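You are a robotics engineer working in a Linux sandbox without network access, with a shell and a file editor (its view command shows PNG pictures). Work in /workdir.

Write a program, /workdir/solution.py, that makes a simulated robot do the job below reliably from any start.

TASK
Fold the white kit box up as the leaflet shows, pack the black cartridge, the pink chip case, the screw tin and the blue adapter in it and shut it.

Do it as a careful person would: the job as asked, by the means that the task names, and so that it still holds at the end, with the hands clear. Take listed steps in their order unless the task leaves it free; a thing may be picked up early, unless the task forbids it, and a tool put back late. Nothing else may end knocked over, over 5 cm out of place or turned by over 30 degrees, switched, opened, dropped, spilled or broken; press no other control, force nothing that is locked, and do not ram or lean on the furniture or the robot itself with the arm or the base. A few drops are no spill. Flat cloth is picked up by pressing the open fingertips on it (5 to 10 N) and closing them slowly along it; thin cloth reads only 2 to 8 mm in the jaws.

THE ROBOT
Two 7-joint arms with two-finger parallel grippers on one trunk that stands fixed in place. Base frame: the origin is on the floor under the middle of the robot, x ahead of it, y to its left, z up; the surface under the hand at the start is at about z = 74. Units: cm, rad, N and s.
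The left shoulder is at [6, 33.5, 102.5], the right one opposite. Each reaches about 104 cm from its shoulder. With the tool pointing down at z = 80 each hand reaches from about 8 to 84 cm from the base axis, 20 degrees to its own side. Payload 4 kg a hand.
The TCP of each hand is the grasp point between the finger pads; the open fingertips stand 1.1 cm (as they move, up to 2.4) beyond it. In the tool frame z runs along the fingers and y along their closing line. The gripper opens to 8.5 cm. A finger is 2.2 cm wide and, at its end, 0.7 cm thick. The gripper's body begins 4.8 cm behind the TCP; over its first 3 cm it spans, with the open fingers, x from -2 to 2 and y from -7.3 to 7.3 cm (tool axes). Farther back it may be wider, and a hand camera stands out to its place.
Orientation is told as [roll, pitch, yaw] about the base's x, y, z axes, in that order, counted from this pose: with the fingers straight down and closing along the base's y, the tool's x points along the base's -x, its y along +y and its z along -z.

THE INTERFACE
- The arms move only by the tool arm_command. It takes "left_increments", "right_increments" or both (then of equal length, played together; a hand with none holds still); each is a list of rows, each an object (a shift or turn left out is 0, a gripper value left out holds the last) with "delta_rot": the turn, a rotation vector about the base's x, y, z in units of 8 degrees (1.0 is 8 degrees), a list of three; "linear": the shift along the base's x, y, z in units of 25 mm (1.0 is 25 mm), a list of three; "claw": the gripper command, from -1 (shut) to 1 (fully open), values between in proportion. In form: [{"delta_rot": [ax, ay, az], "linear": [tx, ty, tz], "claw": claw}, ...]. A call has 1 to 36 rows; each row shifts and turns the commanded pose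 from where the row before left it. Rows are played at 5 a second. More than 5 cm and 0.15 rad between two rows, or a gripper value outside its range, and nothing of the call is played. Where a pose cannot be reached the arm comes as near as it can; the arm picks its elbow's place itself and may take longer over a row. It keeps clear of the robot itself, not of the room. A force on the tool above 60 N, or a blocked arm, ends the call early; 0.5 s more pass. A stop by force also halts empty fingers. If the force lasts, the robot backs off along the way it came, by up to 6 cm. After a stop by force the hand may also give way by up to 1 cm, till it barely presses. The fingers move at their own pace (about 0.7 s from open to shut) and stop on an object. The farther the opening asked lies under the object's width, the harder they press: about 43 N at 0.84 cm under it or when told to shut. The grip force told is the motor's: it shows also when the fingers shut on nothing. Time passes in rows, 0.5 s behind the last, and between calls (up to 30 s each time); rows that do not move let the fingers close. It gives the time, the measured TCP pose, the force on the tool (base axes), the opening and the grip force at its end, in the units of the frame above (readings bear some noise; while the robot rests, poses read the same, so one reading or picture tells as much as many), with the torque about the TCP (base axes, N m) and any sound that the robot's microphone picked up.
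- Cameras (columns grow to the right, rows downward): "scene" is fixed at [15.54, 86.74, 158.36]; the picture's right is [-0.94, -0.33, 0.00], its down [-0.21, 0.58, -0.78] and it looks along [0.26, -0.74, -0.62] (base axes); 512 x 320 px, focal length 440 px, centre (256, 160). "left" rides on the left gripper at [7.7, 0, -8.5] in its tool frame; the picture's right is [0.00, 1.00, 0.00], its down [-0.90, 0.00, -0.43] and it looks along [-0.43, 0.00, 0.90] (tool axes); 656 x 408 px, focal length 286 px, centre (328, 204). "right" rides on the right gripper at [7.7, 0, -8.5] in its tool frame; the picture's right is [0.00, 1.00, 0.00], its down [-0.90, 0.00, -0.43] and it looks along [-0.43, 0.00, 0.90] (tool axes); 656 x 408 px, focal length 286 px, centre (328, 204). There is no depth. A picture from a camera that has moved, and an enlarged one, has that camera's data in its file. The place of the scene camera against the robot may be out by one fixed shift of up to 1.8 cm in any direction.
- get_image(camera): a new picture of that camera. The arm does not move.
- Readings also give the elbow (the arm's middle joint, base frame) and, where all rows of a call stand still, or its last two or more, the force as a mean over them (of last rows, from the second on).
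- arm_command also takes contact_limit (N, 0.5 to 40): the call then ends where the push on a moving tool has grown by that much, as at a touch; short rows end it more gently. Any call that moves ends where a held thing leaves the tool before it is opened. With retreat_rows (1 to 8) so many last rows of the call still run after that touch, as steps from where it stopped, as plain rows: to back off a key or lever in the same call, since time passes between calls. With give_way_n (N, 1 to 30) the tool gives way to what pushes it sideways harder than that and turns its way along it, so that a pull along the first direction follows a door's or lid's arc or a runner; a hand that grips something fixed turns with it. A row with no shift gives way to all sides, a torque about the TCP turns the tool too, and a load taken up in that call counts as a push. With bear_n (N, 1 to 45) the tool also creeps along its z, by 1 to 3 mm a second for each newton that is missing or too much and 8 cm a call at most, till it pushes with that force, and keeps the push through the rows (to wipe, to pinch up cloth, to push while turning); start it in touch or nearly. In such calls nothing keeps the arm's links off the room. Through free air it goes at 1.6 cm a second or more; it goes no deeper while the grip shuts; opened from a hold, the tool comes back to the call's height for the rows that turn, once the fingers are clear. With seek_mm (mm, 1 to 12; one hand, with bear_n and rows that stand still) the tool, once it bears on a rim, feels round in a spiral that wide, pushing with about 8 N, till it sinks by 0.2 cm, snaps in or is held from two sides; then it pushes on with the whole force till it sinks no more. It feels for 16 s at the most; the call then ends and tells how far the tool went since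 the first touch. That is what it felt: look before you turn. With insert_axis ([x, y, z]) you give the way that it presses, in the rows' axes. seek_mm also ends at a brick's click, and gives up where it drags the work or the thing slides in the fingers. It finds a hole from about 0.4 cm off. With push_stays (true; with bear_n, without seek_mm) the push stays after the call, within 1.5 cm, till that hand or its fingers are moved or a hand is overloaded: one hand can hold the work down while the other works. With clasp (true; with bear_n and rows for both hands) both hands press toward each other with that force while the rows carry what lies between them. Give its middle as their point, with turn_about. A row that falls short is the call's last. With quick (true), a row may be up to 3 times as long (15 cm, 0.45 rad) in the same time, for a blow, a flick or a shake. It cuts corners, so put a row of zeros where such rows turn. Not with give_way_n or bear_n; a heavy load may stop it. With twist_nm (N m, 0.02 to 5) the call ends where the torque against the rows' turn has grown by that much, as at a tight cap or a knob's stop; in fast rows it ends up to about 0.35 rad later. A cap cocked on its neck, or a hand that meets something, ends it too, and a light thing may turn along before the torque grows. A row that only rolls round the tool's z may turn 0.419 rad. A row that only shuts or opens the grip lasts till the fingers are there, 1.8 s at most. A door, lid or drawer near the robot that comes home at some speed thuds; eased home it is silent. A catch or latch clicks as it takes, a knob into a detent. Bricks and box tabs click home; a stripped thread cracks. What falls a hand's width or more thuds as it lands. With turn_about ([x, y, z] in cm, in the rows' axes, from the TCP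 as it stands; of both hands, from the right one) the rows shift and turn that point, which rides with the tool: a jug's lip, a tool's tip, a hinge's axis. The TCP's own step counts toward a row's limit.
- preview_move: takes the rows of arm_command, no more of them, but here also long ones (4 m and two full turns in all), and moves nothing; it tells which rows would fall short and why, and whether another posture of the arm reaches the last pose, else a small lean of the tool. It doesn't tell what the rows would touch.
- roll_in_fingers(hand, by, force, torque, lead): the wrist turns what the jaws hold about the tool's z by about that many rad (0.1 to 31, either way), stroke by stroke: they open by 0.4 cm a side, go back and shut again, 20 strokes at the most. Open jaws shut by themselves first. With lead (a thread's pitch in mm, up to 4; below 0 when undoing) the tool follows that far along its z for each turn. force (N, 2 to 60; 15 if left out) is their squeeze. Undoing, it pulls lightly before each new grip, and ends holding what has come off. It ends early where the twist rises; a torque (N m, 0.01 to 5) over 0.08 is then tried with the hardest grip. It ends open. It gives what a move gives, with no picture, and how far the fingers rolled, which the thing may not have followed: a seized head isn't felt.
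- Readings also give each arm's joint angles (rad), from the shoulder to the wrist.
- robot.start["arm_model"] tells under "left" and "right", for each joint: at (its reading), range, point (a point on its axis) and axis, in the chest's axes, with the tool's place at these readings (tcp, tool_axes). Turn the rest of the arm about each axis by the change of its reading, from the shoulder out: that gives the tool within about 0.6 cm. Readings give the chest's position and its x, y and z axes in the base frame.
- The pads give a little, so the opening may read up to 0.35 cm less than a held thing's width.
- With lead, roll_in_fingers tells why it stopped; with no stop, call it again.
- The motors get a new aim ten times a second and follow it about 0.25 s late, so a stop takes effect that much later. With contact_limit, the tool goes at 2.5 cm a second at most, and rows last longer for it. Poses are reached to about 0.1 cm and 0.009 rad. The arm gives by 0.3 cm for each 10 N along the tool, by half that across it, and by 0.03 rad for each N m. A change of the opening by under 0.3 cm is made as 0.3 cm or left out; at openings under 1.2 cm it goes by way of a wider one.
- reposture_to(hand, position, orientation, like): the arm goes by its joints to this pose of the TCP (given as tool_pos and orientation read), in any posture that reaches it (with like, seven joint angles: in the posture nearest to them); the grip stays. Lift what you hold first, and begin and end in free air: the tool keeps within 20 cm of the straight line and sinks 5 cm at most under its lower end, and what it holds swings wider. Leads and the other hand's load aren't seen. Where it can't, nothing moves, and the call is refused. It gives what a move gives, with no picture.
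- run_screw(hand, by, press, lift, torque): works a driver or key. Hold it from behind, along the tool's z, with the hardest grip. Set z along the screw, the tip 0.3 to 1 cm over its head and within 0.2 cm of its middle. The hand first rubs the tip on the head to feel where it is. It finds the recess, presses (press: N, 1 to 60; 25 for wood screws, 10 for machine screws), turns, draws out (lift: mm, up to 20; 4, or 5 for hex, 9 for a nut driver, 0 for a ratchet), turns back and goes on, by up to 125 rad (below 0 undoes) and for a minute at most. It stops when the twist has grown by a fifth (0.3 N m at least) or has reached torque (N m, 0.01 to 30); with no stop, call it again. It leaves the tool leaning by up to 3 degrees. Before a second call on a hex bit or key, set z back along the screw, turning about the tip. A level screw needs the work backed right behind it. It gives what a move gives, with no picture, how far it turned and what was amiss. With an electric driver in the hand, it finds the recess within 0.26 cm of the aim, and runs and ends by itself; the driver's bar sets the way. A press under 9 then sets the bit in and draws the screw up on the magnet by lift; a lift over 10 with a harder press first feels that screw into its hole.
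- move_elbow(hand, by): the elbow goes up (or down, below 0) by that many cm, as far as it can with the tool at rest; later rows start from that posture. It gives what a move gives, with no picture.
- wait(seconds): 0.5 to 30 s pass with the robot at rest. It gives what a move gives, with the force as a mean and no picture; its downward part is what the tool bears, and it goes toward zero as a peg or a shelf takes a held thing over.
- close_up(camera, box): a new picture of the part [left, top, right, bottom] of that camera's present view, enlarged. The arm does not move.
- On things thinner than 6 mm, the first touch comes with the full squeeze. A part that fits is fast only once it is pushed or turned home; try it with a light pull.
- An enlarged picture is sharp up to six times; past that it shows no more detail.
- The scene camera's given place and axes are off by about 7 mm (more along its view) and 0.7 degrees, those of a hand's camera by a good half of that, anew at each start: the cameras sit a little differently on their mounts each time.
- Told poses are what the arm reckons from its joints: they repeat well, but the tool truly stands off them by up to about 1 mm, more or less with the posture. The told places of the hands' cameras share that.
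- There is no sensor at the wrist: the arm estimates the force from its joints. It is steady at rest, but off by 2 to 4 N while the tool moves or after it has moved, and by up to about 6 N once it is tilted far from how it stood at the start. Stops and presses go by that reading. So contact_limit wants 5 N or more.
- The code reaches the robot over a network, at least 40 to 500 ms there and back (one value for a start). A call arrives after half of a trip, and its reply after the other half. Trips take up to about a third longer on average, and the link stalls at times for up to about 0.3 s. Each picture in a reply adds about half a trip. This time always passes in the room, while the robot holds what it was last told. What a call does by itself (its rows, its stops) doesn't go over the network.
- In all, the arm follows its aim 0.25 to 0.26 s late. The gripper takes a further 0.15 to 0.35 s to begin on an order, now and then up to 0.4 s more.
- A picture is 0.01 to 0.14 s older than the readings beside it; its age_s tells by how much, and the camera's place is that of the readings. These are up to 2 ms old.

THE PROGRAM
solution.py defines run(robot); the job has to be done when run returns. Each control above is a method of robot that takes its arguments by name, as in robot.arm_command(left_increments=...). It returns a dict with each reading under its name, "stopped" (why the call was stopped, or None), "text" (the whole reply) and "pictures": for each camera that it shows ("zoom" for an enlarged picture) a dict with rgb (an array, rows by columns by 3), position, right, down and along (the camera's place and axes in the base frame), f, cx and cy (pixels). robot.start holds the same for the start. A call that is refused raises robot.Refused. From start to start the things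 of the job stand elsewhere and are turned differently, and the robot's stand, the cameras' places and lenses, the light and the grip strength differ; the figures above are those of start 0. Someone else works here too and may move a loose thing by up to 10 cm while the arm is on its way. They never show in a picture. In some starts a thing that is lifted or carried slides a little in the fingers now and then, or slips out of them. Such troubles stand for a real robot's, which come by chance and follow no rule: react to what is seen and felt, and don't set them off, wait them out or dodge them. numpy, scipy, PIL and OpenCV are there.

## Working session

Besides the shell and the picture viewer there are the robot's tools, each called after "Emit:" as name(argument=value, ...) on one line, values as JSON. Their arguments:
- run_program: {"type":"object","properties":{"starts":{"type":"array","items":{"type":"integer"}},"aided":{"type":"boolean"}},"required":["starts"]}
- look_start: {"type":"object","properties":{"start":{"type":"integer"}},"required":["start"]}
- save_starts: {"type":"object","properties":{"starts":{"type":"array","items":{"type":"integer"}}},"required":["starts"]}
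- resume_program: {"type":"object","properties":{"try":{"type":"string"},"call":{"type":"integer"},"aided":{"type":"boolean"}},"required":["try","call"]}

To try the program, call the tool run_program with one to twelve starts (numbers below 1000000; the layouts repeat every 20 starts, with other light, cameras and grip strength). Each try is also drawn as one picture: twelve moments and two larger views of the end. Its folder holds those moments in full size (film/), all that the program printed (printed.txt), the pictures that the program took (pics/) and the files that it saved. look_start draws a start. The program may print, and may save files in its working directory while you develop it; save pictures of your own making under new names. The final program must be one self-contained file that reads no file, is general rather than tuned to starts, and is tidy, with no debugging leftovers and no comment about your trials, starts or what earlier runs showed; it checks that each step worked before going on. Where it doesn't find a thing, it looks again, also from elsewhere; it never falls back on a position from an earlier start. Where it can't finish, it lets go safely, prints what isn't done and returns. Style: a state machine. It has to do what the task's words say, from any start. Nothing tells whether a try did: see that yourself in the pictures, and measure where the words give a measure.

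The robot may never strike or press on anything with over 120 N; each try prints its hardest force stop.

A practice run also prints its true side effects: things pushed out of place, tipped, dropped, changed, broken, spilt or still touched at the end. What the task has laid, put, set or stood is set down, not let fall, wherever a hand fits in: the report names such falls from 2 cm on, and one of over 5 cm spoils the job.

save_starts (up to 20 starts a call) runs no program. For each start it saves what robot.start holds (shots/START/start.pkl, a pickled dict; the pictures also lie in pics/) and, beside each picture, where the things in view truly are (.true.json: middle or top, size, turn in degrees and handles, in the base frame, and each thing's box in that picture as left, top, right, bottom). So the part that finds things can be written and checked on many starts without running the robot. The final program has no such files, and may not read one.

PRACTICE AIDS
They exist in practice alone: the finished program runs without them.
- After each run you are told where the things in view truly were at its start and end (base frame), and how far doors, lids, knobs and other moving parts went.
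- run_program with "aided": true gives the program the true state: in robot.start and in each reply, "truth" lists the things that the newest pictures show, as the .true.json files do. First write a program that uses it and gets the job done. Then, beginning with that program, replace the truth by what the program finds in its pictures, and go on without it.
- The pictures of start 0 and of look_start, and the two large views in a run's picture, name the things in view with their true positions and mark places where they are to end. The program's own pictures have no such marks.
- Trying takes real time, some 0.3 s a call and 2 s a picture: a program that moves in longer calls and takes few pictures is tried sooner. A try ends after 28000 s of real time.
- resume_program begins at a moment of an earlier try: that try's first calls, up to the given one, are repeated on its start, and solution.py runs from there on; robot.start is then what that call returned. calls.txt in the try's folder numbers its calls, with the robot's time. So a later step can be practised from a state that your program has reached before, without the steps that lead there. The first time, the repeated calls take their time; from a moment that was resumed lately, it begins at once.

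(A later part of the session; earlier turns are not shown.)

View /workdir/runs/084_start108/film.png

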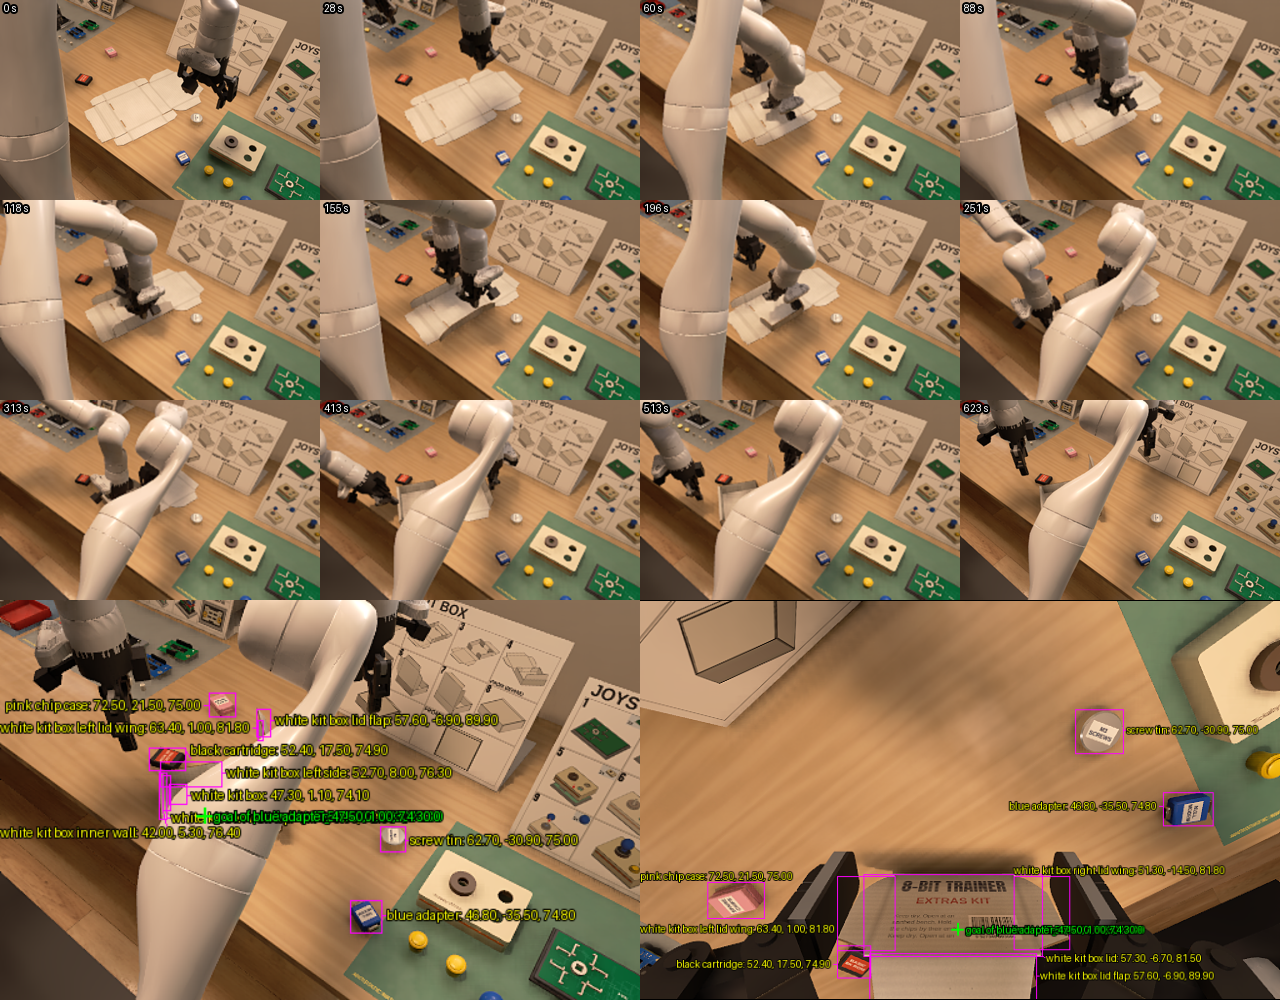

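```bash
cd /workdir; cat src/7_job.py
```

```text
# ------------------------------------------------------------------------------------- the job

class Job:
    """The state machine. Each state does its step and names the next; `decide` goes by what is seen."""

    ATTEMPTS = {'move a part aside': 10, 'fold a side': 7, 'fold ears': 6, 'roll the front wall': 4, 'slide the box': 8,
                "lift the lid's edge": 4, 'raise the lid': 4, 'fold a wing': 8, 'pack a part': 16, 'shut the lid': 4,
                'press the lid': 3, 'survey': 12}
    # For each step: the lines that have to be in reach, and where the fingers need room.
    NEEDS = {'fold a side': ((), SIDE_FINGER_AREA), 'fold ears': (TRAY_LINES, []),
             'roll the front wall': (TRAY_LINES[2:], FRONT_FINGER_AREA), "lift the lid's edge": (LID_LINES, LID_FINGER_AREA),
             'raise the lid': (LID_LINES[1:], LID_FINGER_AREA), 'fold a wing': (WING_LINES, []),
             'pack a part': (LID_LINES[2:], []), 'shut the lid': (LID_LINES[3:], [])}

    def __init__(self, robot):
        self.arms = Arms(robot)
        self.box = Box()
        self.eyes = Eyes(robot, self.arms, self.box)
        self.parts = self.eyes.parts
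        self.plan = Planner(self.arms, self.box, self.parts, self.eyes.table)
        self.subject = None         # the panel, side, part or goal that the present state works on
        self.held = None            # (hand, part, width) while a part is in the fingers
        self.tried = dict.fromkeys([*self.ATTEMPTS, *PARTS], 0)
        self.states = {'survey': self.survey, 'decide': self.decide, 'move a part aside': self.move_aside,
                       'slide the box': self.slide_box, 'fold a side': self.fold_side, 'fold ears': self.fold_ears,
                       'roll the front wall': self.roll_front_wall, "lift the lid's edge": self.lift_lid_edge,
                       'raise the lid': self.raise_lid, 'fold a wing': self.fold_wing, 'pack a part': self.pack,
                       'shut the lid': self.shut, 'press the lid': self.press_lid, 'draw back': self.draw_back}

    def run(self):
        state = 'survey'
        while state != 'done':
            if state in self.ATTEMPTS:
                self.tried[state] += 1
                if self.tried[state] > self.ATTEMPTS[state]:
                    return self.give_up(state)
            try:
                state = self.states[state]()
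            except Trouble as trouble:
                print(f'{state}: {trouble}')
                state = 'survey'

    # ---- what is seen, and what follows from it

    @property
    def height(self):
        return HIGH_HOVER if self.box.top() > HOVER - 3 else HOVER

    def packed(self, name):
        return name in self.parts and self.box.holds(self.parts[name])

    def survey(self):
        """At the start, and after any trouble: free the hands and look at everything anew."""
        self.let_go()
        self.eyes.survey()
        return 'decide'

    def next_step(self):
        """The first step of the leaflet that is still to be done, and its subject."""
        angle, box = self.box.angle, self.box
        if not box.front_locked():
            for side in HANDS:
                if angle[side + ' side'] < 70:
                    return 'fold a side', side
            for side in HANDS[::-1]:
                if min(angle[side + ' front ear'], angle[side + ' back ear']) < 68:
                    return 'fold ears', side
            return 'roll the front wall', None
        if box.lid_down() and angle['lid flap'] < 15:
            return "lift the lid's edge", None
        if angle['back wall'] < 38:
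            return 'raise the lid', None
        for side in HANDS:
            if angle[side + ' lid wing'] < 82 and not any(map(self.packed, PARTS)):
                return 'fold a wing', side
        for name in PARTS:
            if not self.packed(name):
                return 'pack a part', name
        if not box.flap_tucked():
            return 'shut the lid', None
        return 'draw back' if box.is_shut() else 'press the lid', None

    def decide(self):
        """Choose the next step, but first make room for it and bring the box within reach."""
        state, self.subject = self.next_step()
        if state not in self.NEEDS:
            return state
        lines, finger_area = self.NEEDS[state]
        goal = self.plan.box_pose(lines, finger_area)
        hemmed = self.plan.hemmed_in()
        if any(name in hemmed for name in self.plan.blocking(goal, finger_area) + [self.subject]):
            goal = self.plan.box_pose(lines, finger_area, shunned=hemmed)
        blocking = [name for name in self.plan.blocking(goal, finger_area) if name not in hemmed]
        if not blocking and self.subject in self.parts and self.subject not in hemmed and self.plan.lies_badly(self.subject):
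            blocking = [self.subject]
        if blocking:
            self.subject = blocking[0], goal
            return 'move a part aside'
        if length(goal - self.box.pose) > 0:
            self.subject = goal
            return 'slide the box'
        return state

    def confirm(self, pose, shift=1.5, expected=None):
        """Look whether the box still lies where it was taken to be."""
        self.eyes.look(expected)
        if length(self.box.pose[:2] - pose[:2]) > shift or abs(wrap(self.box.pose[2] - pose[2])) > 4 * shift:
            raise Trouble('the box is no longer where it was')

    # ---- folding

    def stance_for(self, name):
        return Stance(self.arms, self.box, name, self.plan.pusher(name))

    def take_stance(self, name, pusher_at, holder_at, lean, force, pusher_z=0.0):
        stance = self.stance_for(name)
        stance.approach(pusher_at, holder_at)
        if name == 'front wall':
            self.arms.swing_elbow_out(stance.holder)
        self.confirm(stance.frame)
        stance.descend((pusher_at, max(pusher_z, 1.0)), (holder_at, 1.8, lean))
        stance.bear_down(force, None if pusher_z else pusher_at)
        self.confirm(stance.frame, 1.0)
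        return stance

    def leave(self, stance, expected, height=HOVER + 3):
        """Lift both hands and look at the creases that have been worked on."""
        stance.withdraw(height)
        self.eyes.look(expected)
        return 'decide'

    def fold_side(self):
        side = self.subject
        stance = self.take_stance(side + ' side', SIDE_HEIGHT + 1, -8.2, 25, 28)
        stance.fold_side()
        return self.leave(stance, {side + ' side': 82, side + ' front ear': -10, side + ' back ear': -10})

    def fold_ears(self):
        side = self.subject
        stance = self.take_stance(side + ' ears', 3.0, -8.2, 25, 22, pusher_z=6.0)
        for end, ear in ((SIDE[side], ' front ear'), (-SIDE[side], ' back ear')):
            if self.box.angle[side + ear] < 68:
                stance.fold_ear(end, self.box.angle[side + ' side'])
        return self.leave(stance, {side + ' side': 80, side + ' front ear': 82, side + ' back ear': 82})

    def roll_front_wall(self):
        stance = self.take_stance('front wall', FLOOR_U + WALL + WALL_TOP + INNER_WALL + 1, -3.5, 20, 28)
        if self.box.angle['wall top'] + self.box.angle['inner wall'] > 80:
            stance.right_front_wall()
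        else:
            if self.box.front_edge_height() < 1.3:
                stance.crease_wall_top()
            stance.curl_front_wall()
        stance.lock_front_wall()
        return self.leave(stance, LOCKED)

    def lift_lid_edge(self):
        """Bend the flap's edge just off the table, so that a finger can raise the lid by it."""
        stance = self.take_stance('lid flap', FLAP + 1, -8.5, 20, 24)
        stance.lift_edge(0, FLAP, 40, 1.6)
        stance.let_down(0, FLAP, 40)
        return self.leave(stance, {'lid flap': 26})

    def raise_lid(self):
        stance = self.stance_for('lid')
        stance.approach(FLAP_U + FLAP + 1, -6.85, self.height)
        self.confirm(stance.frame)
        stance.descend((FLAP_U + FLAP + 1, 1.0), (-6.85, 6.1, 30))
        stance.brace()
        slope = self.box.angle['back wall'] + self.box.angle['lid']
        if slope < 33:
            stance.tilt_lid(max(slope, 0), self.box.angle['lid flap'])
        stance.raise_lid()
        stance.release_brace()
        return self.leave(stance, RAISED, HIGH_HOVER)

    def fold_wing(self):
        wing = self.subject + ' lid wing'
        stance = WingStance(self.arms, self.box, wing, self.plan.pusher(wing))
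        stance.approach_wing()
        self.confirm(stance.frame, expected=RAISED)
        stance.descend_to_wing()
        stance.bear_down(28)
        self.confirm(stance.frame, 1.0)
        if self.box.angle[wing] < 55:
            stance.swing_wing()
        stance.press_wing()
        return self.leave(stance, {wing: 94}, HIGH_HOVER)

    def shut(self):
        stance = self.stance_for('shutting')
        stance.approach(17, -8, HIGH_HOVER)
        self.confirm(stance.frame)
        stance.descend((14.5, 4.6, 35), (-6.85, 6.1, 30))
        stance.brace()
        self.confirm(stance.frame, 1.0)
        stance.bring_lid_over(self.box.angle['back wall'], self.box.angle['lid'])
        stance.release_brace()
        stance.roll_lid(72)
        self.box.angle.update({'back wall': 90, 'lid': 72, 'left back ear': 90, 'right back ear': 90})
        self.confirm(stance.frame)
        stance.tuck_flap(min(self.box.angle['lid flap'], 54))
        self.box.angle['lid flap'] = 90
        self.eyes.look({'lid': 83})
        if self.box.angle['lid'] < 76:
            raise Trouble('the flap has not gone in')
        stance.press_lid()
        return self.leave(stance, SHUT, HIGH_HOVER)

    def press_lid(self):
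        """Press home a lid whose flap is in, but which still stands proud."""
        stance = self.stance_for('shutting')
        stance.approach(17, -3.5, HIGH_HOVER)
        self.confirm(stance.frame, 1.0)
        stance.press_lid()
        return self.leave(stance, SHUT, HIGH_HOVER)

    def slide_box(self):
        """Take the box by a standing wall and slide it over the table."""
        arms, start = self.arms, self.box.pose.copy()
        hand, path, gap = self.plan.slide(self.subject)
        arms.travel({hand: altered(path[0], z=self.height)}, self.height, start[1])
        self.confirm(start, 0.8)
        arms.make_way(hand, path)
        arms.lower({hand: path[0]})
        arms.set_gap(hand, gap)
        try:
            arms.move({hand: [altered(pose, gap=gap) for pose in path]}, step=1.0, turn=2.5, dwell=0.4)
        finally:
            turn = arms.pose[hand][3] - path[0][3]
            self.eyes.move_box(np.r_[placed([*arms.pose[hand][:2], turn], start[:2] - path[0][:2]), start[2] + wrap(turn)])
        arms.set_gap(hand, path[-1][5])
        return self.look_back(hand)

    # ---- the parts

    def aim(self, hand, name, grip):
        """Look at a part from close by and set the grip on it."""
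        self.eyes.look()
        if name not in self.eyes.in_sight:
            raise Trouble(f'the {name} is not in sight')
        aimed = follow_part(grip, name, self.parts[name])
        if length(aimed[:2] - grip[:2]) > 2 or abs(wrap(aimed[3] - grip[3])) > 15:
            raise Trouble(f'the {name} is no longer where it was')
        return aimed

    def pick(self, name, goals, for_packing):
        """Go to a part, look at it once more from close by, take it and bring it low over the table to one of the goals."""
        arms, height = self.arms, self.height
        _, hand, grip, width = self.plan.grip(name, goals, for_packing)
        arms.travel({hand: altered(grip, z=height)}, height, self.box.pose[1])
        arms.lower({hand: altered(grip, z=7.0)}, touch=14)
        grip = self.aim(hand, name, grip)
        arms.lower({hand: altered(grip, z=grip[2] + 2.2)})
        grip = self.aim(hand, name, grip)
        arms.lower({hand: grip})
        arms.set_gap(hand, width - 1.0)
        way = self.plan.way(name, hand, arms.pose[hand], goals, self.plan.obstacles(name))[1]
        self.held = hand, name, width
        del self.parts[name]
        picture = self.eyes.hold_picture(hand, name)
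        self.carry(way)
        return hand, picture

    def carry(self, path):
        hand, name, width = self.held
        if self.arms.gap(hand) > width - 0.6:
            self.arms.make_way(hand, path)
            self.arms.move({hand: path}, step=2.0, dwell=0.2)
        if abs(self.arms.gap(hand) - width + 0.1) > 0.4:
            raise Trouble(f'the {name} is not in the fingers')

    def set_down(self):
        """Lower what is held until it bears, open the fingers a little and draw them out."""
        arms, (hand, name, width) = self.arms, self.held
        pose = arms.pose[hand]
        if arms.gap(hand) > width - 0.6:
            self.parts[name] = np.r_[pose[:2], pose[3] + 90 * (width > PARTS[name][0][0])]
            lowest = GRIP_HEIGHT + FINGER * abs(sin(pose[4])) + CARD * self.packed(name) - 0.2
            arms.move({hand: [altered(pose, z=lowest)]}, step=0.5, dwell=0.2, touch=8, exact=False)
            arms.set_gap(hand, max(arms.gap(hand), width) + 0.8)
        self.held = None
        arms.move({hand: [altered(arms.pose[hand], z=max(arms.pose[hand][2], 3.5))]}, step=1.0, exact=False)

    def move_aside(self):
        name, goal = self.subject
        hand, _ = self.pick(name, [self.plan.parking(name, goal)], False)
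        self.set_down()
        return self.look_back(hand)

    def pack(self):
        name, arms, box = self.subject, self.arms, self.box
        if name not in self.parts:
            print(f'The {name} is not in sight.')
            return 'survey'
        hand, picture = self.pick(name, self.plan.gates(), True)
        gate = arms.pose[hand]
        turn = arms.roll_to(hand, altered(gate, azimuth=box.pose[2] + 180))
        turned = [altered(gate, azimuth=gate[3] + share * turn) for share in (0.5, 1)]
        self.carry(turned + [altered(turned[-1], z=GRIP_HEIGHT + FRONT_RIM[1] + 0.38)])
        self.confirm(box.pose.copy(), 3)
        self.tried[name] += 1
        if self.eyes.has_slid(hand, name, picture) and self.tried[name] < 4:
            raise Trouble(f'the {name} has slid in the fingers')
        slot = self.plan.slot(name)
        self.carry([altered(arms.pose[hand], x=slot[0], y=slot[1], azimuth=box.pose[2] + 180)])
        self.confirm(box.pose.copy(), 0.7)
        self.set_down()
        return self.look_back(hand)

    def look_back(self, hand):
        self.arms.lift(self.height, [hand])
        self.eyes.look()
        return 'decide'

    # ---- the end

    def draw_back(self):
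        self.arms.lift(HIGH_HOVER)
        print('The box is folded, packed and shut.')
        return 'done'

    def let_go(self):
        """Set down whatever a hand holds, and open a hand that is shut on the box."""
        if self.held:
            self.set_down()
        for hand in HANDS:
            if 0 < self.arms.pose[hand][5] < 1:
                self.arms.set_gap(hand, 3.0)

    def give_up(self, state):
        try:
            self.let_go()
            self.arms.lift(HIGH_HOVER)
        except Trouble as trouble:
            print(f'The hands could not be drawn back: {trouble}')
        if self.box.pose is None:
            print('Not done: the box was not found, so nothing is folded, packed or shut.')
            return
        missing = [name for name in PARTS if not self.packed(name)]
        print(f"Not done: gave up at '{state}'. The next step would be to {self.next_step()[0]}; "
              f"not packed: {', '.join(missing) or 'nothing'}; the lid is {'' if self.box.is_shut() else 'not '}shut.")


def run(robot):
    Job(robot).run()
```

```bash
cd /workdir; cat src/1_base.py src/3_box.py src/5_plan.py
```

```text
"""Fold the flat kit box, pack its four parts and shut it.

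Lengths are in cm, angles in degrees, heights above the table. The box frame has its origin
in the middle of the box's floor, u toward the lid and v to the left of that.

A hand's pose is (x, y, z, azimuth, lean, gap): where its fingertips are, the direction in which
its camera stands out, how far its body leans that way, and how far the fingers are open.
"""
from contextlib import suppress
from itertools import product

import cv2
import numpy as np
from scipy.spatial.transform import Rotation

TABLE = 74.0
HANDS = ('left', 'right')
SIDE = {'left': 1, 'right': -1}
OTHER = {'left': 'right', 'right': 'left'}


class Trouble(Exception):
    """A step did not go as it should."""


class Slip(Trouble):
    """Something has left the fingers."""


def sin(degrees):
    return np.sin(np.radians(degrees))


def cos(degrees):
    return np.cos(np.radians(degrees))


def heading(degrees):
    return np.stack([cos(degrees), sin(degrees)], -1)


def bearing(vector):
    return np.degrees(np.arctan2(vector[..., 1], vector[..., 0]))


def wrap(degrees, period=360):
    return (degrees + period / 2) % period - period / 2


def length(vector):
    return np.linalg.norm(vector, axis=-1)


def placed(pose, points):
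    """Points of the frame (x, y, turn) in the base frame; any further coordinate stays."""
    pose, points = np.asarray(pose, float), np.asarray(points, float)
    c, s = cos(pose[..., 2]), sin(pose[..., 2])
    u, v = points[..., 0], points[..., 1]
    x, y = pose[..., 0] + c * u - s * v, pose[..., 1] + s * u + c * v
    rest = [np.broadcast_to(points[..., k], x.shape) for k in range(2, points.shape[-1])]
    return np.stack([x, y] + rest, -1)


def local(pose, points):
    """Base-frame points (x, y) in the frame (x, y, turn)."""
    pose = np.asarray(pose, float)
    offset = np.asarray(points, float)[..., :2] - pose[..., :2]
    return placed(pose * [0, 0, -1], offset)


# ------------------------------------------------------------------------------------- the box

CARD = 0.3              # thickness of the card
WALL = 4.3              # from a wall's foot crease to its top crease
FLOOR_U, FLOOR_V = 7.41, 8.65
SIDE_HEIGHT = 4.35
EAR_U = 7.06
WALL_TOP, INNER_WALL = 0.69, 4.15
LID, LID_V = 13.81, 8.22
FLAP = 3.44
FLAP_U = FLOOR_U + WALL + LID
FRONT_RIM = (-7.06, 4.6)    # u and height of the finished front wall's top


def mirrored(outline):
    return [(u, -v) for u, v in outline[::-1]]


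def symmetric(outline):
    return outline + mirrored(outline)


def make_panels():
    """name: (parent, point on its crease, crease axis, outline), all as they lie in the flat blank."""
    panels = {
        'floor': (None, (0, 0), (0, 1), symmetric([(7.41, 8.65), (-7.41, 8.65)])),
        'front wall': ('floor', (-7.41, 0), (0, 1), symmetric([(-7.41, 8.9), (-11.71, 8.9)])),
        'wall top': ('front wall', (-11.71, 0), (0, 1), symmetric([(-11.71, 8.45), (-12.4, 8.45)])),
        'inner wall': ('wall top', (-12.4, 0), (0, 1), symmetric([(-12.4, 8.45), (-16.55, 8.2)])),
        'back wall': ('floor', (7.41, 0), (0, -1), symmetric([(11.71, 8.72), (7.41, 8.72)])),
        'lid': ('back wall', (11.71, 0), (0, -1), symmetric([(25.52, 8.25), (11.71, 8.25)])),
        'lid flap': ('lid', (25.52, 0), (0, -1), symmetric([(28.95, 6.6), (25.52, 7.8)]))}
    for side in HANDS:
        sign = SIDE[side]
        flip = list if sign > 0 else mirrored
        panels[side + ' side'] = ('floor', (0, sign * FLOOR_V), (sign, 0),
                                  flip([(-7.06, 8.65), (7.06, 8.65), (7.06, 13.0), (-7.06, 13.0)]))
        panels[side + ' front ear'] = (side + ' side', (-EAR_U, 0), (0, 1), flip(
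            [(-7.06, 9.0), (-7.06, 12.85), (-10.7, 12.85), (-12.7, 11.85), (-12.7, 9.0)]))
        panels[side + ' back ear'] = (side + ' side', (EAR_U, 0), (0, -1), flip(
            [(7.06, 9.0), (12.15, 9.0), (12.15, 11.85), (10.15, 12.85), (7.06, 12.85)]))
        panels[side + ' lid wing'] = ('lid', (0, sign * LID_V), (sign, 0), flip(
            [(12.35, 8.22), (24.95, 8.22), (23.55, 11.72), (16.3, 11.72), (14.0, 10.5), (13.1, 9.75), (12.5, 8.95)]))
    return panels


PANELS = make_panels()
CREASES = list(PANELS)[1:]
LOCKED = {'left side': 90, 'right side': 90, 'left front ear': 90, 'right front ear': 90,
          'front wall': 89, 'wall top': 88, 'inner wall': 91}
SHUT = {'back wall': 89, 'lid': 92}
RAISED = {'back wall': 46, 'lid': 42, 'lid flap': 31}      # where the creases of the standing lid spring back to


def panel_frames(angle):
    """name: (rotation, shift) that take a panel from its place in the blank to its place in the box."""
    frames = {}
    for name, (parent, point, axis, _) in PANELS.items():
        outer, shift = frames[parent] if parent else (np.eye(3), np.array([0, 0, CARD / 2]))
        cross = np.array([[0, 0, axis[1]], [0, 0, -axis[0]], [-axis[1], axis[0], 0]])
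        turn = np.eye(3) + sin(angle[name]) * cross + (1 - cos(angle[name])) * cross @ cross
        point = np.array([*point, 0.0])
        frames[name] = outer @ turn, shift + outer @ (point - turn @ point)
    return frames


def along_path(corners, spacing):
    """Points on the straight lines through these corners, at most `spacing` apart."""
    corners = np.asarray(corners, float)
    legs = [np.linspace(a, b, int(length((b - a)[:3]) / spacing) + 1, endpoint=False) for a, b in zip(corners, corners[1:])]
    return np.concatenate(legs + [corners[-1:]])


class Box:
    """What is known of the box: its pose (x, y, turn) and the angle of each crease."""

    def __init__(self, pose=None, angle=()):
        self.pose = pose
        self.angle = {**dict.fromkeys(PANELS, 0.0), **dict(angle)}

    def points(self):
        """Points on the edges of all panels, in the box frame."""
        return np.concatenate([along_path(PANELS[name][3] + PANELS[name][3][:1], 0.8) @ turn[:, :2].T + shift
                               for name, (turn, shift) in panel_frames(self.angle).items()])

    def top(self):
        return self.points()[:, 2].max()

    def holds(self, part):
        return bool(self.front_locked() and np.all(np.abs(local(self.pose, part)) < [6.5, 8]))

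    def front_edge_height(self):
        slopes = np.cumsum([self.angle[name] for name in ('front wall', 'wall top', 'inner wall')])
        return sin(slopes) @ [WALL, WALL_TOP, INNER_WALL] + 4 * (slopes[-1] > 90)

    def front_locked(self):
        return self.angle['front wall'] > 80 and self.angle['wall top'] + self.angle['inner wall'] > 165

    def lid_down(self):
        return self.angle['back wall'] + self.angle['lid'] < 30

    def flap_tucked(self):
        return self.angle['back wall'] + self.angle['lid'] > 168

    def is_shut(self):
        return self.angle['back wall'] + self.angle['lid'] > 179


def lid_point(back, lid, reach):
    """(u, z) on the lid's outer face, `reach` from its crease, at these angles of back wall and lid."""
    crease = np.array([FLOOR_U, CARD / 2]) + WALL * heading(back)
    return crease + reach * heading(back + lid) + CARD / 2 * heading(back + lid - 90)


def flap_edge(back, lid, flap):
    """(u, z) of the flap's outer edge, at these angles of back wall, lid and flap."""
    slopes = np.cumsum([back, lid, flap])
    return np.dot([WALL, LID, FLAP], heading(slopes)) + [FLOOR_U, CARD / 2] + CARD / 2 * heading(slopes[-1] - 90)


def curl_point(front, curl, reach):
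    """(-u, z) of a finger's lower edge that bears on the inner wall, `reach` from its crease.

    `front` is the front wall's angle, and `curl` how much further the inner wall is turned.
    """
    inner = front + curl
    crease = (np.array([FLOOR_U, CARD / 2]) + WALL * heading(front)
              + WALL_TOP * heading(front + min(90, 0.7 * curl)) + CARD / 2 * heading(inner - 90))
    point, edge = crease + reach * heading(inner), crease + INNER_WALL * heading(inner)
    return max(point[0], edge[0]), point[1]


# The parts: width (across which they are gripped), length, height, and their place (u, v) in the box.
PARTS = {'black cartridge': ((4.6, 5.8, 1.8), (-2.5, 3.0)),
         'pink chip case': ((3.8, 5.6, 2.0), (3.4, -3.5)),
         'screw tin': ((4.4, 4.4, 2.1), (3.5, 3.1)),
         'blue adapter': ((3.4, 5.4, 1.7), (-2.8, -3.6))}
ROUND_PART = 'screw tin'
GRIP_HEIGHT = 0.5       # of the fingertips above a part's foot


# ------------------------------------------------------------------------------------ planning

HOVER = 12.0            # fingertips travel at this height while the lid is down
HIGH_HOVER = 22.0       # and at this one while it is up
ARM_ROOM = 12.0         # between the middle lines of the two arms
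SWING_LEAN, PRESS_LEAN = -20.0, -30.0   # keep a hand that works on a wing clear of the flap

# A job for both hands on one line: the line's origin (u, v) and direction in the box frame, then pairs of
# poses (distance along the line, height, lean, distance to its left, turn) of the pushing hand and of the holding one.
LINES = {'front wall': ((0, 0, 180), [((18.7, HOVER, 0), (-4.6, HOVER, 0)), ((19.5, 0, 0), (-4.6, 0, 20)),
                                      ((12, 5, 0), (-4.6, 0, 20)), ((3.2, 2, 0), (-4.6, 0, 20)),
                                      ((7, HOVER, 0), (-4.6, HOVER, 20))]),
         'lid flap': ((FLAP_U, 0, 0), [((5.6, HOVER, 0), (-9.6, HOVER, 0)), ((5.8, 0, 0), (-9.6, 0, 20)),
                                       ((0, 2, 0), (-9.6, 0, 20))]),
         'lid': ((0, 0, 0), [((31, HOVER, 0), (-8, HOVER, 0)), ((31, 0, 0), (-7.8, 4, 30)), ((15.5, 2, 35), (-7.8, 4, 30)),
                             ((15.3, 12, 25), (-7.8, 4, 30))]),
         'shutting': ((0, 0, 0), [((18, HIGH_HOVER, 0), (-9, HIGH_HOVER, 0)), ((15.4, 4, 35), (-7.8, 4, 30)),
                                  ((7.5, 5, 10), (-7, 5, 0))])}
for _side in HANDS:
    _foot = (0, SIDE[_side] * FLOOR_V, SIDE[_side] * 90)
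    LINES[_side + ' side'] = (_foot, [((6.5, HOVER, 0), (-9.3, HOVER, 0)), ((6.6, 0, 0), (-9.2, 0, 25)),
                                      ((-1.5, 2, 0), (-9.2, 0, 25))])
    LINES[_side + ' ears'] = (_foot, [((4.1, HOVER, 0), (-9.3, HOVER, 0))] + [
        ((along, z, 8, end * across), (-9.2, 0, 25)) for end in (1, -1)
        for along, z, across in ((3.4, 8, 10.3), (1, 1.4, 11.4), (-3.9, 1.4, 8))])
    LINES[_side + ' lid wing'] = (_foot, [((2, HIGH_HOVER, 0, -11 * SIDE[_side], 180), (-9.3, HIGH_HOVER, 0))] + [
        ((along, 13, SWING_LEAN if turn > 0 else PRESS_LEAN, -u * SIDE[_side], 180 + turn * SIDE[_side]), (-9.2, 0, 25))
        for along, u, turn in ((4, 11, -20), (2, 10, 12), (1.3, 8.7, 44), (0.2, 8, 76), (-1.2, 8, 108))])
TRAY_LINES = ('left ears', 'right ears', 'front wall')
LID_LINES = ('lid flap', 'lid', 'packing', 'shutting')
WING_LINES = ('left lid wing', 'right lid wing', 'packing')
GATES = [(-2.5, 14.5), (-2.5, -14.5), (-13.0, 0.0)]     # where a part may be lifted to go over a wall

# Areas are lists of rectangles (u from, u to, half width).
TRAY_AREA = [(-11, 13, 10.3)]
LID_AREA = [(12, 25, 12.5), (25, 29.5, 8.5)]
BLANK_AREA = [(-17.5, 13, 13.5)] + LID_AREA
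SIDE_FINGER_AREA = [(-1.8, 1.8, 16.6)]
FRONT_FINGER_AREA = [(-20.3, -16, 2)]
LID_FINGER_AREA = [(5, 15, 12.5), (29, 33, 2.2)]
HAND_AREA = [(-6, 1, 18), (29, 36, 4)]      # to be kept clear of things that are not the job's


def line_pose(box_pose, line, along, z, lean=0.0, across=0.0, facing=0.0):
    """The pose of a shut hand on a line, its camera standing out along it (or back, with facing 180)."""
    box_pose = np.asarray(box_pose, float)
    point = placed(box_pose, placed(line, (along, across, z)))
    azimuth = box_pose[..., 2] + line[2] + facing
    return np.concatenate([point, np.stack([azimuth, lean + 0 * azimuth, 0 * azimuth], -1)], -1)


def footprint(box):
    return TRAY_AREA + LID_AREA * int(box.lid_down()) if box.front_locked() else BLANK_AREA


def area_points(area, spacing=2.0):
    grids = [np.meshgrid(np.linspace(first, last, int((last - first) / spacing) + 2),
                         np.linspace(-half, half, int(2 * half / spacing) + 2)) for first, last, half in area]
    return np.concatenate([np.stack(grid, -1).reshape(-1, 2) for grid in grids])


def area_distance(area, points):
    """From points (u, v) to the nearest of an area's rectangles."""
    u, v = points[..., 0], np.abs(points[..., 1])
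    return np.min([np.hypot(np.maximum(np.maximum(first - u, u - last), 0), np.maximum(v - half, 0))
                   for first, last, half in area], 0)


def part_outline(name, pose):
    """Points round a part's top; its pose's turn is the direction of its length."""
    width, size, height = PARTS[name][0]
    ring = heading(np.arange(0, 361, 45.0))
    if name != ROUND_PART:
        ring = np.round(ring)
    return placed(pose, along_path(np.c_[ring * [size / 2, width / 2], np.full(9, height)], 1.0))


def clearance(poses, points, held=0.0):
    """Least room between these points and an upright hand that comes down into each of these poses.

    `held` is the length of a part between the fingers.
    """
    poses = np.atleast_2d(poses)[:, None]
    x, y = np.moveaxis(local(poses[..., [0, 1, 3]], points), -1, 0)
    y, half, rise = np.abs(y), poses[..., 5] / 2, points[:, 2] - poses[..., 2]
    # from which height on, x from and to, half width
    solids = [(-0.1, -FINGER, FINGER, half + 1.3), (2.8, -2, 2, half + 2.3), (5.5, -2, 2, 7.3), (10, -5.3, 10.3, 4.6)]
    solids += [(-0.7, -held / 2, held / 2, half + 0.45)] * (held > 0)
    room = [np.where(rise > z, np.maximum(np.maximum(first - x, x - last), y - wide), 99) for z, first, last, wide in solids]
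    return np.min(room, (0, 2))


def upright_grips(name, part, for_packing):
    """For each way to take a part: the width gripped, and the hand's pose with its fingers wide open and less so."""
    for offset in range(0, 360, 30 if name == ROUND_PART else 180 if for_packing else 90):
        width = PARTS[name][0][offset // 90 % 2]
        yield width, [np.r_[part[:2], GRIP_HEIGHT, part[2] + offset, 0, width + spare] for spare in (2.2, 1.3)]


def follow_part(grip, name, part):
    """A planned grip, moved to where the part is now seen."""
    turn = 0 if name == ROUND_PART else wrap(part[2] - grip[3], 90)
    return altered(grip, x=part[0], y=part[1], azimuth=grip[3] + turn)


class Planner:
    """Chooses hands, grips, ways and places by what the arms can reach and by what stands about."""

    def __init__(self, arms, box, parts, table):
        self.arms, self.box, self.parts, self.table = arms, box, parts, table

    def effort(self, box_pose, name):
        """How awkward a job is with the left hand pushing, and with the right."""
        if name == 'packing':
            poses = np.array([line_pose(box_pose, (*slot, 180), 0, 6) for _, slot in PARTS.values()])
            return np.array([sum(self.arms.strain(hand, poses).max(0) for hand in HANDS)] * 2)
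        line, pairs = LINES[name]
        costs = []
        for pusher in HANDS:
            holder = OTHER[pusher]
            poses = {pusher: np.array([line_pose(box_pose, line, *key) for key, _ in pairs]),
                     holder: np.array([line_pose(box_pose, line, *key, facing=180) for _, key in pairs])}
            crossing = (wrist_of(poses['right'][1]) - wrist_of(poses['left'][1]))[..., 1]
            costs.append(sum(self.arms.strain(hand, poses[hand]).max(0) for hand in HANDS)
                         + 2 * np.maximum(ARM_ROOM - room_between(poses).min(0), 0)
                         + 0.2 * np.maximum(40 - roll_room(pusher, poses[pusher]).min(0), 0) * ('wing' in name)
                         + 0.2 * np.maximum(crossing - 4, 0) + 0.002 * crossing)
        return np.array(costs)

    def pusher(self, name):
        return HANDS[self.effort(self.box.pose, name).argmin()]

    def awkwardness(self, hand, poses):
        return np.max(self.arms.strain(hand, poses) + 0.05 * np.maximum(35 - roll_room(hand, poses), 0))

    def in_the_way(self, name, goal, finger_area):
        """Whether a loose part lies where the box slides to its goal, or where the fingers then work."""
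        box, outline = self.box, part_outline(name, self.parts[name])

        def touches(area, pose):
            return area_distance(area, local(pose[..., None, :], outline)).min(-1) < 0.1
        slides = length(goal - box.pose) > 0
        passed = [touches(footprint(box), box.pose + share * (goal - box.pose)) & slides for share in (0.25, 0.5, 0.75, 1)]
        worked_on = [touches(finger_area, goal)] if finger_area else []
        return np.any(passed + worked_on, 0) & (not box.holds(self.parts[name]))

    def blocking(self, goal, finger_area):
        return [name for name in self.parts if self.in_the_way(name, goal, finger_area)]

    def hemmed_in(self):
        """The loose parts that the box leaves a hand no room to take."""
        points = placed(self.box.pose, self.box.points())
        return [name for name, part in self.parts.items() if not self.box.holds(part)
                and clearance([grips[-1] for _, grips in upright_grips(name, part, False)], points).max() < 0.3]

    def lies_badly(self, name):
        """Whether a part has to be laid elsewhere before it can be taken in the way that packing needs."""
        for_packing, anyhow = (self.grip(name, self.gates(), packing)[0] for packing in (True, False))
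        return for_packing > max(anyhow + 1, 4)

    def box_pose(self, lines, finger_area, shunned=()):
        """The nearest pose of the box in which these lines are in easy reach and have room, away from `shunned` parts."""
        box = self.box
        if not shunned and all(self.effort(box.pose, name).min() < 1 for name in lines):
            return box.pose
        steps = np.meshgrid(np.arange(-21, 12.1, 1.5), np.arange(-22, 22.1, 2.0), np.arange(-84, 84.1, 7.0))
        steps = np.stack(steps, -1).reshape(-1, 3)
        goals = box.pose + steps
        stays = length(steps) == 0
        cost = 0.1 * length(steps[:, :2]) + 0.04 * np.abs(steps[:, 2]) - stays
        cost += 3 * sum(np.maximum(self.effort(goals, name).min(0) - 0.5 - 0.5 * stays, 0) for name in lines)
        feet = box.points()
        feet = feet[feet[:, 2] < 0.5][::6, :2]
        cost += 5 * np.maximum(self.table.front - placed(goals[:, None], feet)[..., 0].min(1), 0) * ~stays
        cost += sum((20.0 if name in shunned else 4.0) * self.in_the_way(name, goals, finger_area) for name in self.parts)
        cost += sum(10 * np.maximum(7.5 - area_distance(TRAY_AREA, local(goals, self.parts[name])), 0) for name in shunned)
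        best = np.union1d(np.argsort(cost)[:1500], np.flatnonzero(stays))
        covered = [(goals[best], footprint(box) + HAND_AREA[:1 + box.lid_down()] * int(box.front_locked())),
                   (box.pose + steps[best] / 2, footprint(box))]
        cost = cost[best] + sum(0.7 * self.table.taken(placed(poses[:, None], area_points(area))).sum(1)
                                for poses, area in covered)
        cost, best = np.sort(cost)[:40], best[np.argsort(cost)[:40]]
        cost += [self.awkwardness(*self.slide(goal)[:2]) for goal in goals[best]] * ~stays[best]
        return goals[best[cost.argmin()]]

    def slide(self, goal):
        """The hand that takes the box by a wall, its poses on the way to the goal, and its opening when shut."""
        if self.box.front_locked():
            walls, gap = [(FRONT_RIM[0], 0, 90)], 0.85
        else:
            standing = [side for side in HANDS if self.box.angle[side + ' side'] > 70] or HANDS
            walls, gap = [(0, SIDE[side] * FLOOR_V, 0) for side in standing], 0.1
        poses = np.linspace(self.box.pose, goal, 6)
        options = [(hand, line_pose(poses, wall, 0, 2.6, facing=facing))
                   for hand, wall, facing in product(HANDS, walls, (0, 180))]
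        hand, path = min(options, key=lambda option: self.awkwardness(*option) - 0.002 * SIDE[option[0]] * option[1][0, 1])
        path[:, 5] = 3.8
        return hand, path, gap

    def obstacles(self, name):
        """Points on all that stands near a part or the box, but for that part."""
        box, things = self.box, self.table.things
        near = np.minimum(length(things[:, :2] - self.parts[name][:2]), length(things[:, :2] - box.pose[:2])) < 25
        return np.concatenate([placed(box.pose, box.points()), things[near]]
                              + [part_outline(other, part) for other, part in self.parts.items() if other != name])

    def way(self, name, hand, grip, goals, points):
        """The best way for a held part, low over the table and between these points, to one of the goals: (cost, poses)."""
        (u, v), pose = local(self.box.pose, grip), self.box.pose
        back = 36 if self.box.lid_down() else 21
        front = -14 if self.box.front_locked() else -23
        detours = [[]] + [detour for side in (1, -1) for detour in (
            [(u, 15 * side)], [(u, 20 * side)], [(back, 19 * side)], [(front, 15 * side)],
            [(back, v), (back, 19 * side)], [(front, v), (front, 15 * side)])]
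        options = []
        for goal, detour, lift in product(goals, detours, (1.0, 2.7)):
            corners = [grip[:2]] + [placed(pose, corner) for corner in detour] + [goal]
            way = np.array([altered(grip, x=x, y=y, z=grip[2] + lift) for x, y in corners])
            distance = length(np.diff(corners, axis=0)).sum()
            options.append((self.awkwardness(hand, way) + 0.02 * distance + 0.2 * (lift - 1), way))
        best = np.inf, None
        for cost, way in sorted(options, key=lambda option: option[0]):
            if cost < best[0]:
                cost += 5 * max(0.8 - clearance(along_path(way, 2)[1:], points, PARTS[name][0][1]).min(), 0)
                best = min(best, (cost, way), key=lambda option: option[0])
        return best

    def gates(self):
        return placed(self.box.pose, GATES)

    def grip(self, name, goals, for_packing):
        """The best way to take a part that is to go to one of these goals: (cost, hand, pose, width gripped)."""
        box, part, points = self.box, self.parts[name], self.obstacles(name)
        options = []
        for width, grips in upright_grips(name, part, for_packing):
            rooms = np.minimum(clearance(grips, points), 0.6)
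            for hand, lean in product(HANDS, (0,) if for_packing else (0, -15, -30, 15)):
                grip = grips[rooms.argmax()] + [0, 0, FINGER * abs(sin(lean)), 0, lean, 0]
                cost = 10 * (0.6 - rooms.max()) + 0.1 * abs(lean) + 0.02 * max(SIDE[hand] * (box.pose[1] - part[1]), 0)
                cost += for_packing * (self.awkwardness(hand, line_pose(box.pose, (*PARTS[name][1], 180), 0, 6))
                                       + 0.001 * abs(wrap(grip[3] - box.pose[2] - 180)))
                options.append((cost, self.awkwardness(hand, grip), hand, grip, width))
        best = np.inf,
        for cost, least, hand, grip, width in sorted(options, key=lambda option: option[0] + option[1])[:10]:
            if cost + least < best[0]:
                cost += self.way(name, hand, altered(grip, gap=width - 0.9), goals, points)[0]
                best = min(best, (cost, hand, grip, width), key=lambda option: option[0])
        return best

    def slot(self, name):
        """The part's place in the box: its own, or the nearest one with room if that is taken."""
        (width, size, _), slot = PARTS[name]
        pose = self.box.pose
        spots = slot + np.stack(np.meshgrid(np.arange(-7, 7.1, 0.25), np.arange(-8, 8.1, 0.25)), -1).reshape(-1, 2)
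        spots = spots[(np.abs(spots[:, 0] - 0.3) + size / 2 < 6.2) & (np.abs(spots[:, 1]) + width / 2 < 5.6)]
        poses = np.c_[placed(pose, spots), np.tile([GRIP_HEIGHT + CARD, pose[2] + 180, 0, width], (len(spots), 1))]
        others = [part_outline(other, part) for other, part in self.parts.items() if other != name]
        room = clearance(poses, np.concatenate(others), size) if others else 1
        return poses[np.argmin(length(spots - slot) + 10 * np.maximum(0.6 - room, 0)), :2]

    def parking(self, name, goal):
        """The nearest free spot for a part, clear of the work that is still to come with the box at this goal."""
        box, part = self.box, self.parts[name]
        offsets = np.stack(np.meshgrid(*[np.arange(-30, 30.1, 1.0)] * 2), -1).reshape(-1, 2)
        spots = part[:2] + offsets
        fingers = LID_FINGER_AREA + (SIDE_FINGER_AREA + FRONT_FINGER_AREA) * (not box.front_locked())
        room = [area_distance(footprint(box), local(pose, spots)) for pose in np.linspace(box.pose, goal, 5)]
        room += [area_distance(fingers, local(goal, spots)), spots[:, 0] - self.table.front + 1]
        room += [length(spots - pose[:2]) - 5 for other, pose in self.parts.items() if other != name]
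        cost = length(offsets) + 30 * np.maximum(4.5 - np.min(room, 0), 0)
        cost += 10 * self.table.taken(spots[:, None] + area_points([(-4, 4, 4)])).sum(1)
        cost += 20 * (local(goal, spots)[:, 1] * local(box.pose, part)[1] < 0)
        cost += 10 * np.min([self.arms.strain(hand, np.c_[spots + [2, 0], np.zeros((len(spots), 4))]) for hand in HANDS], 0)
        return spots[cost.argmin()]
```

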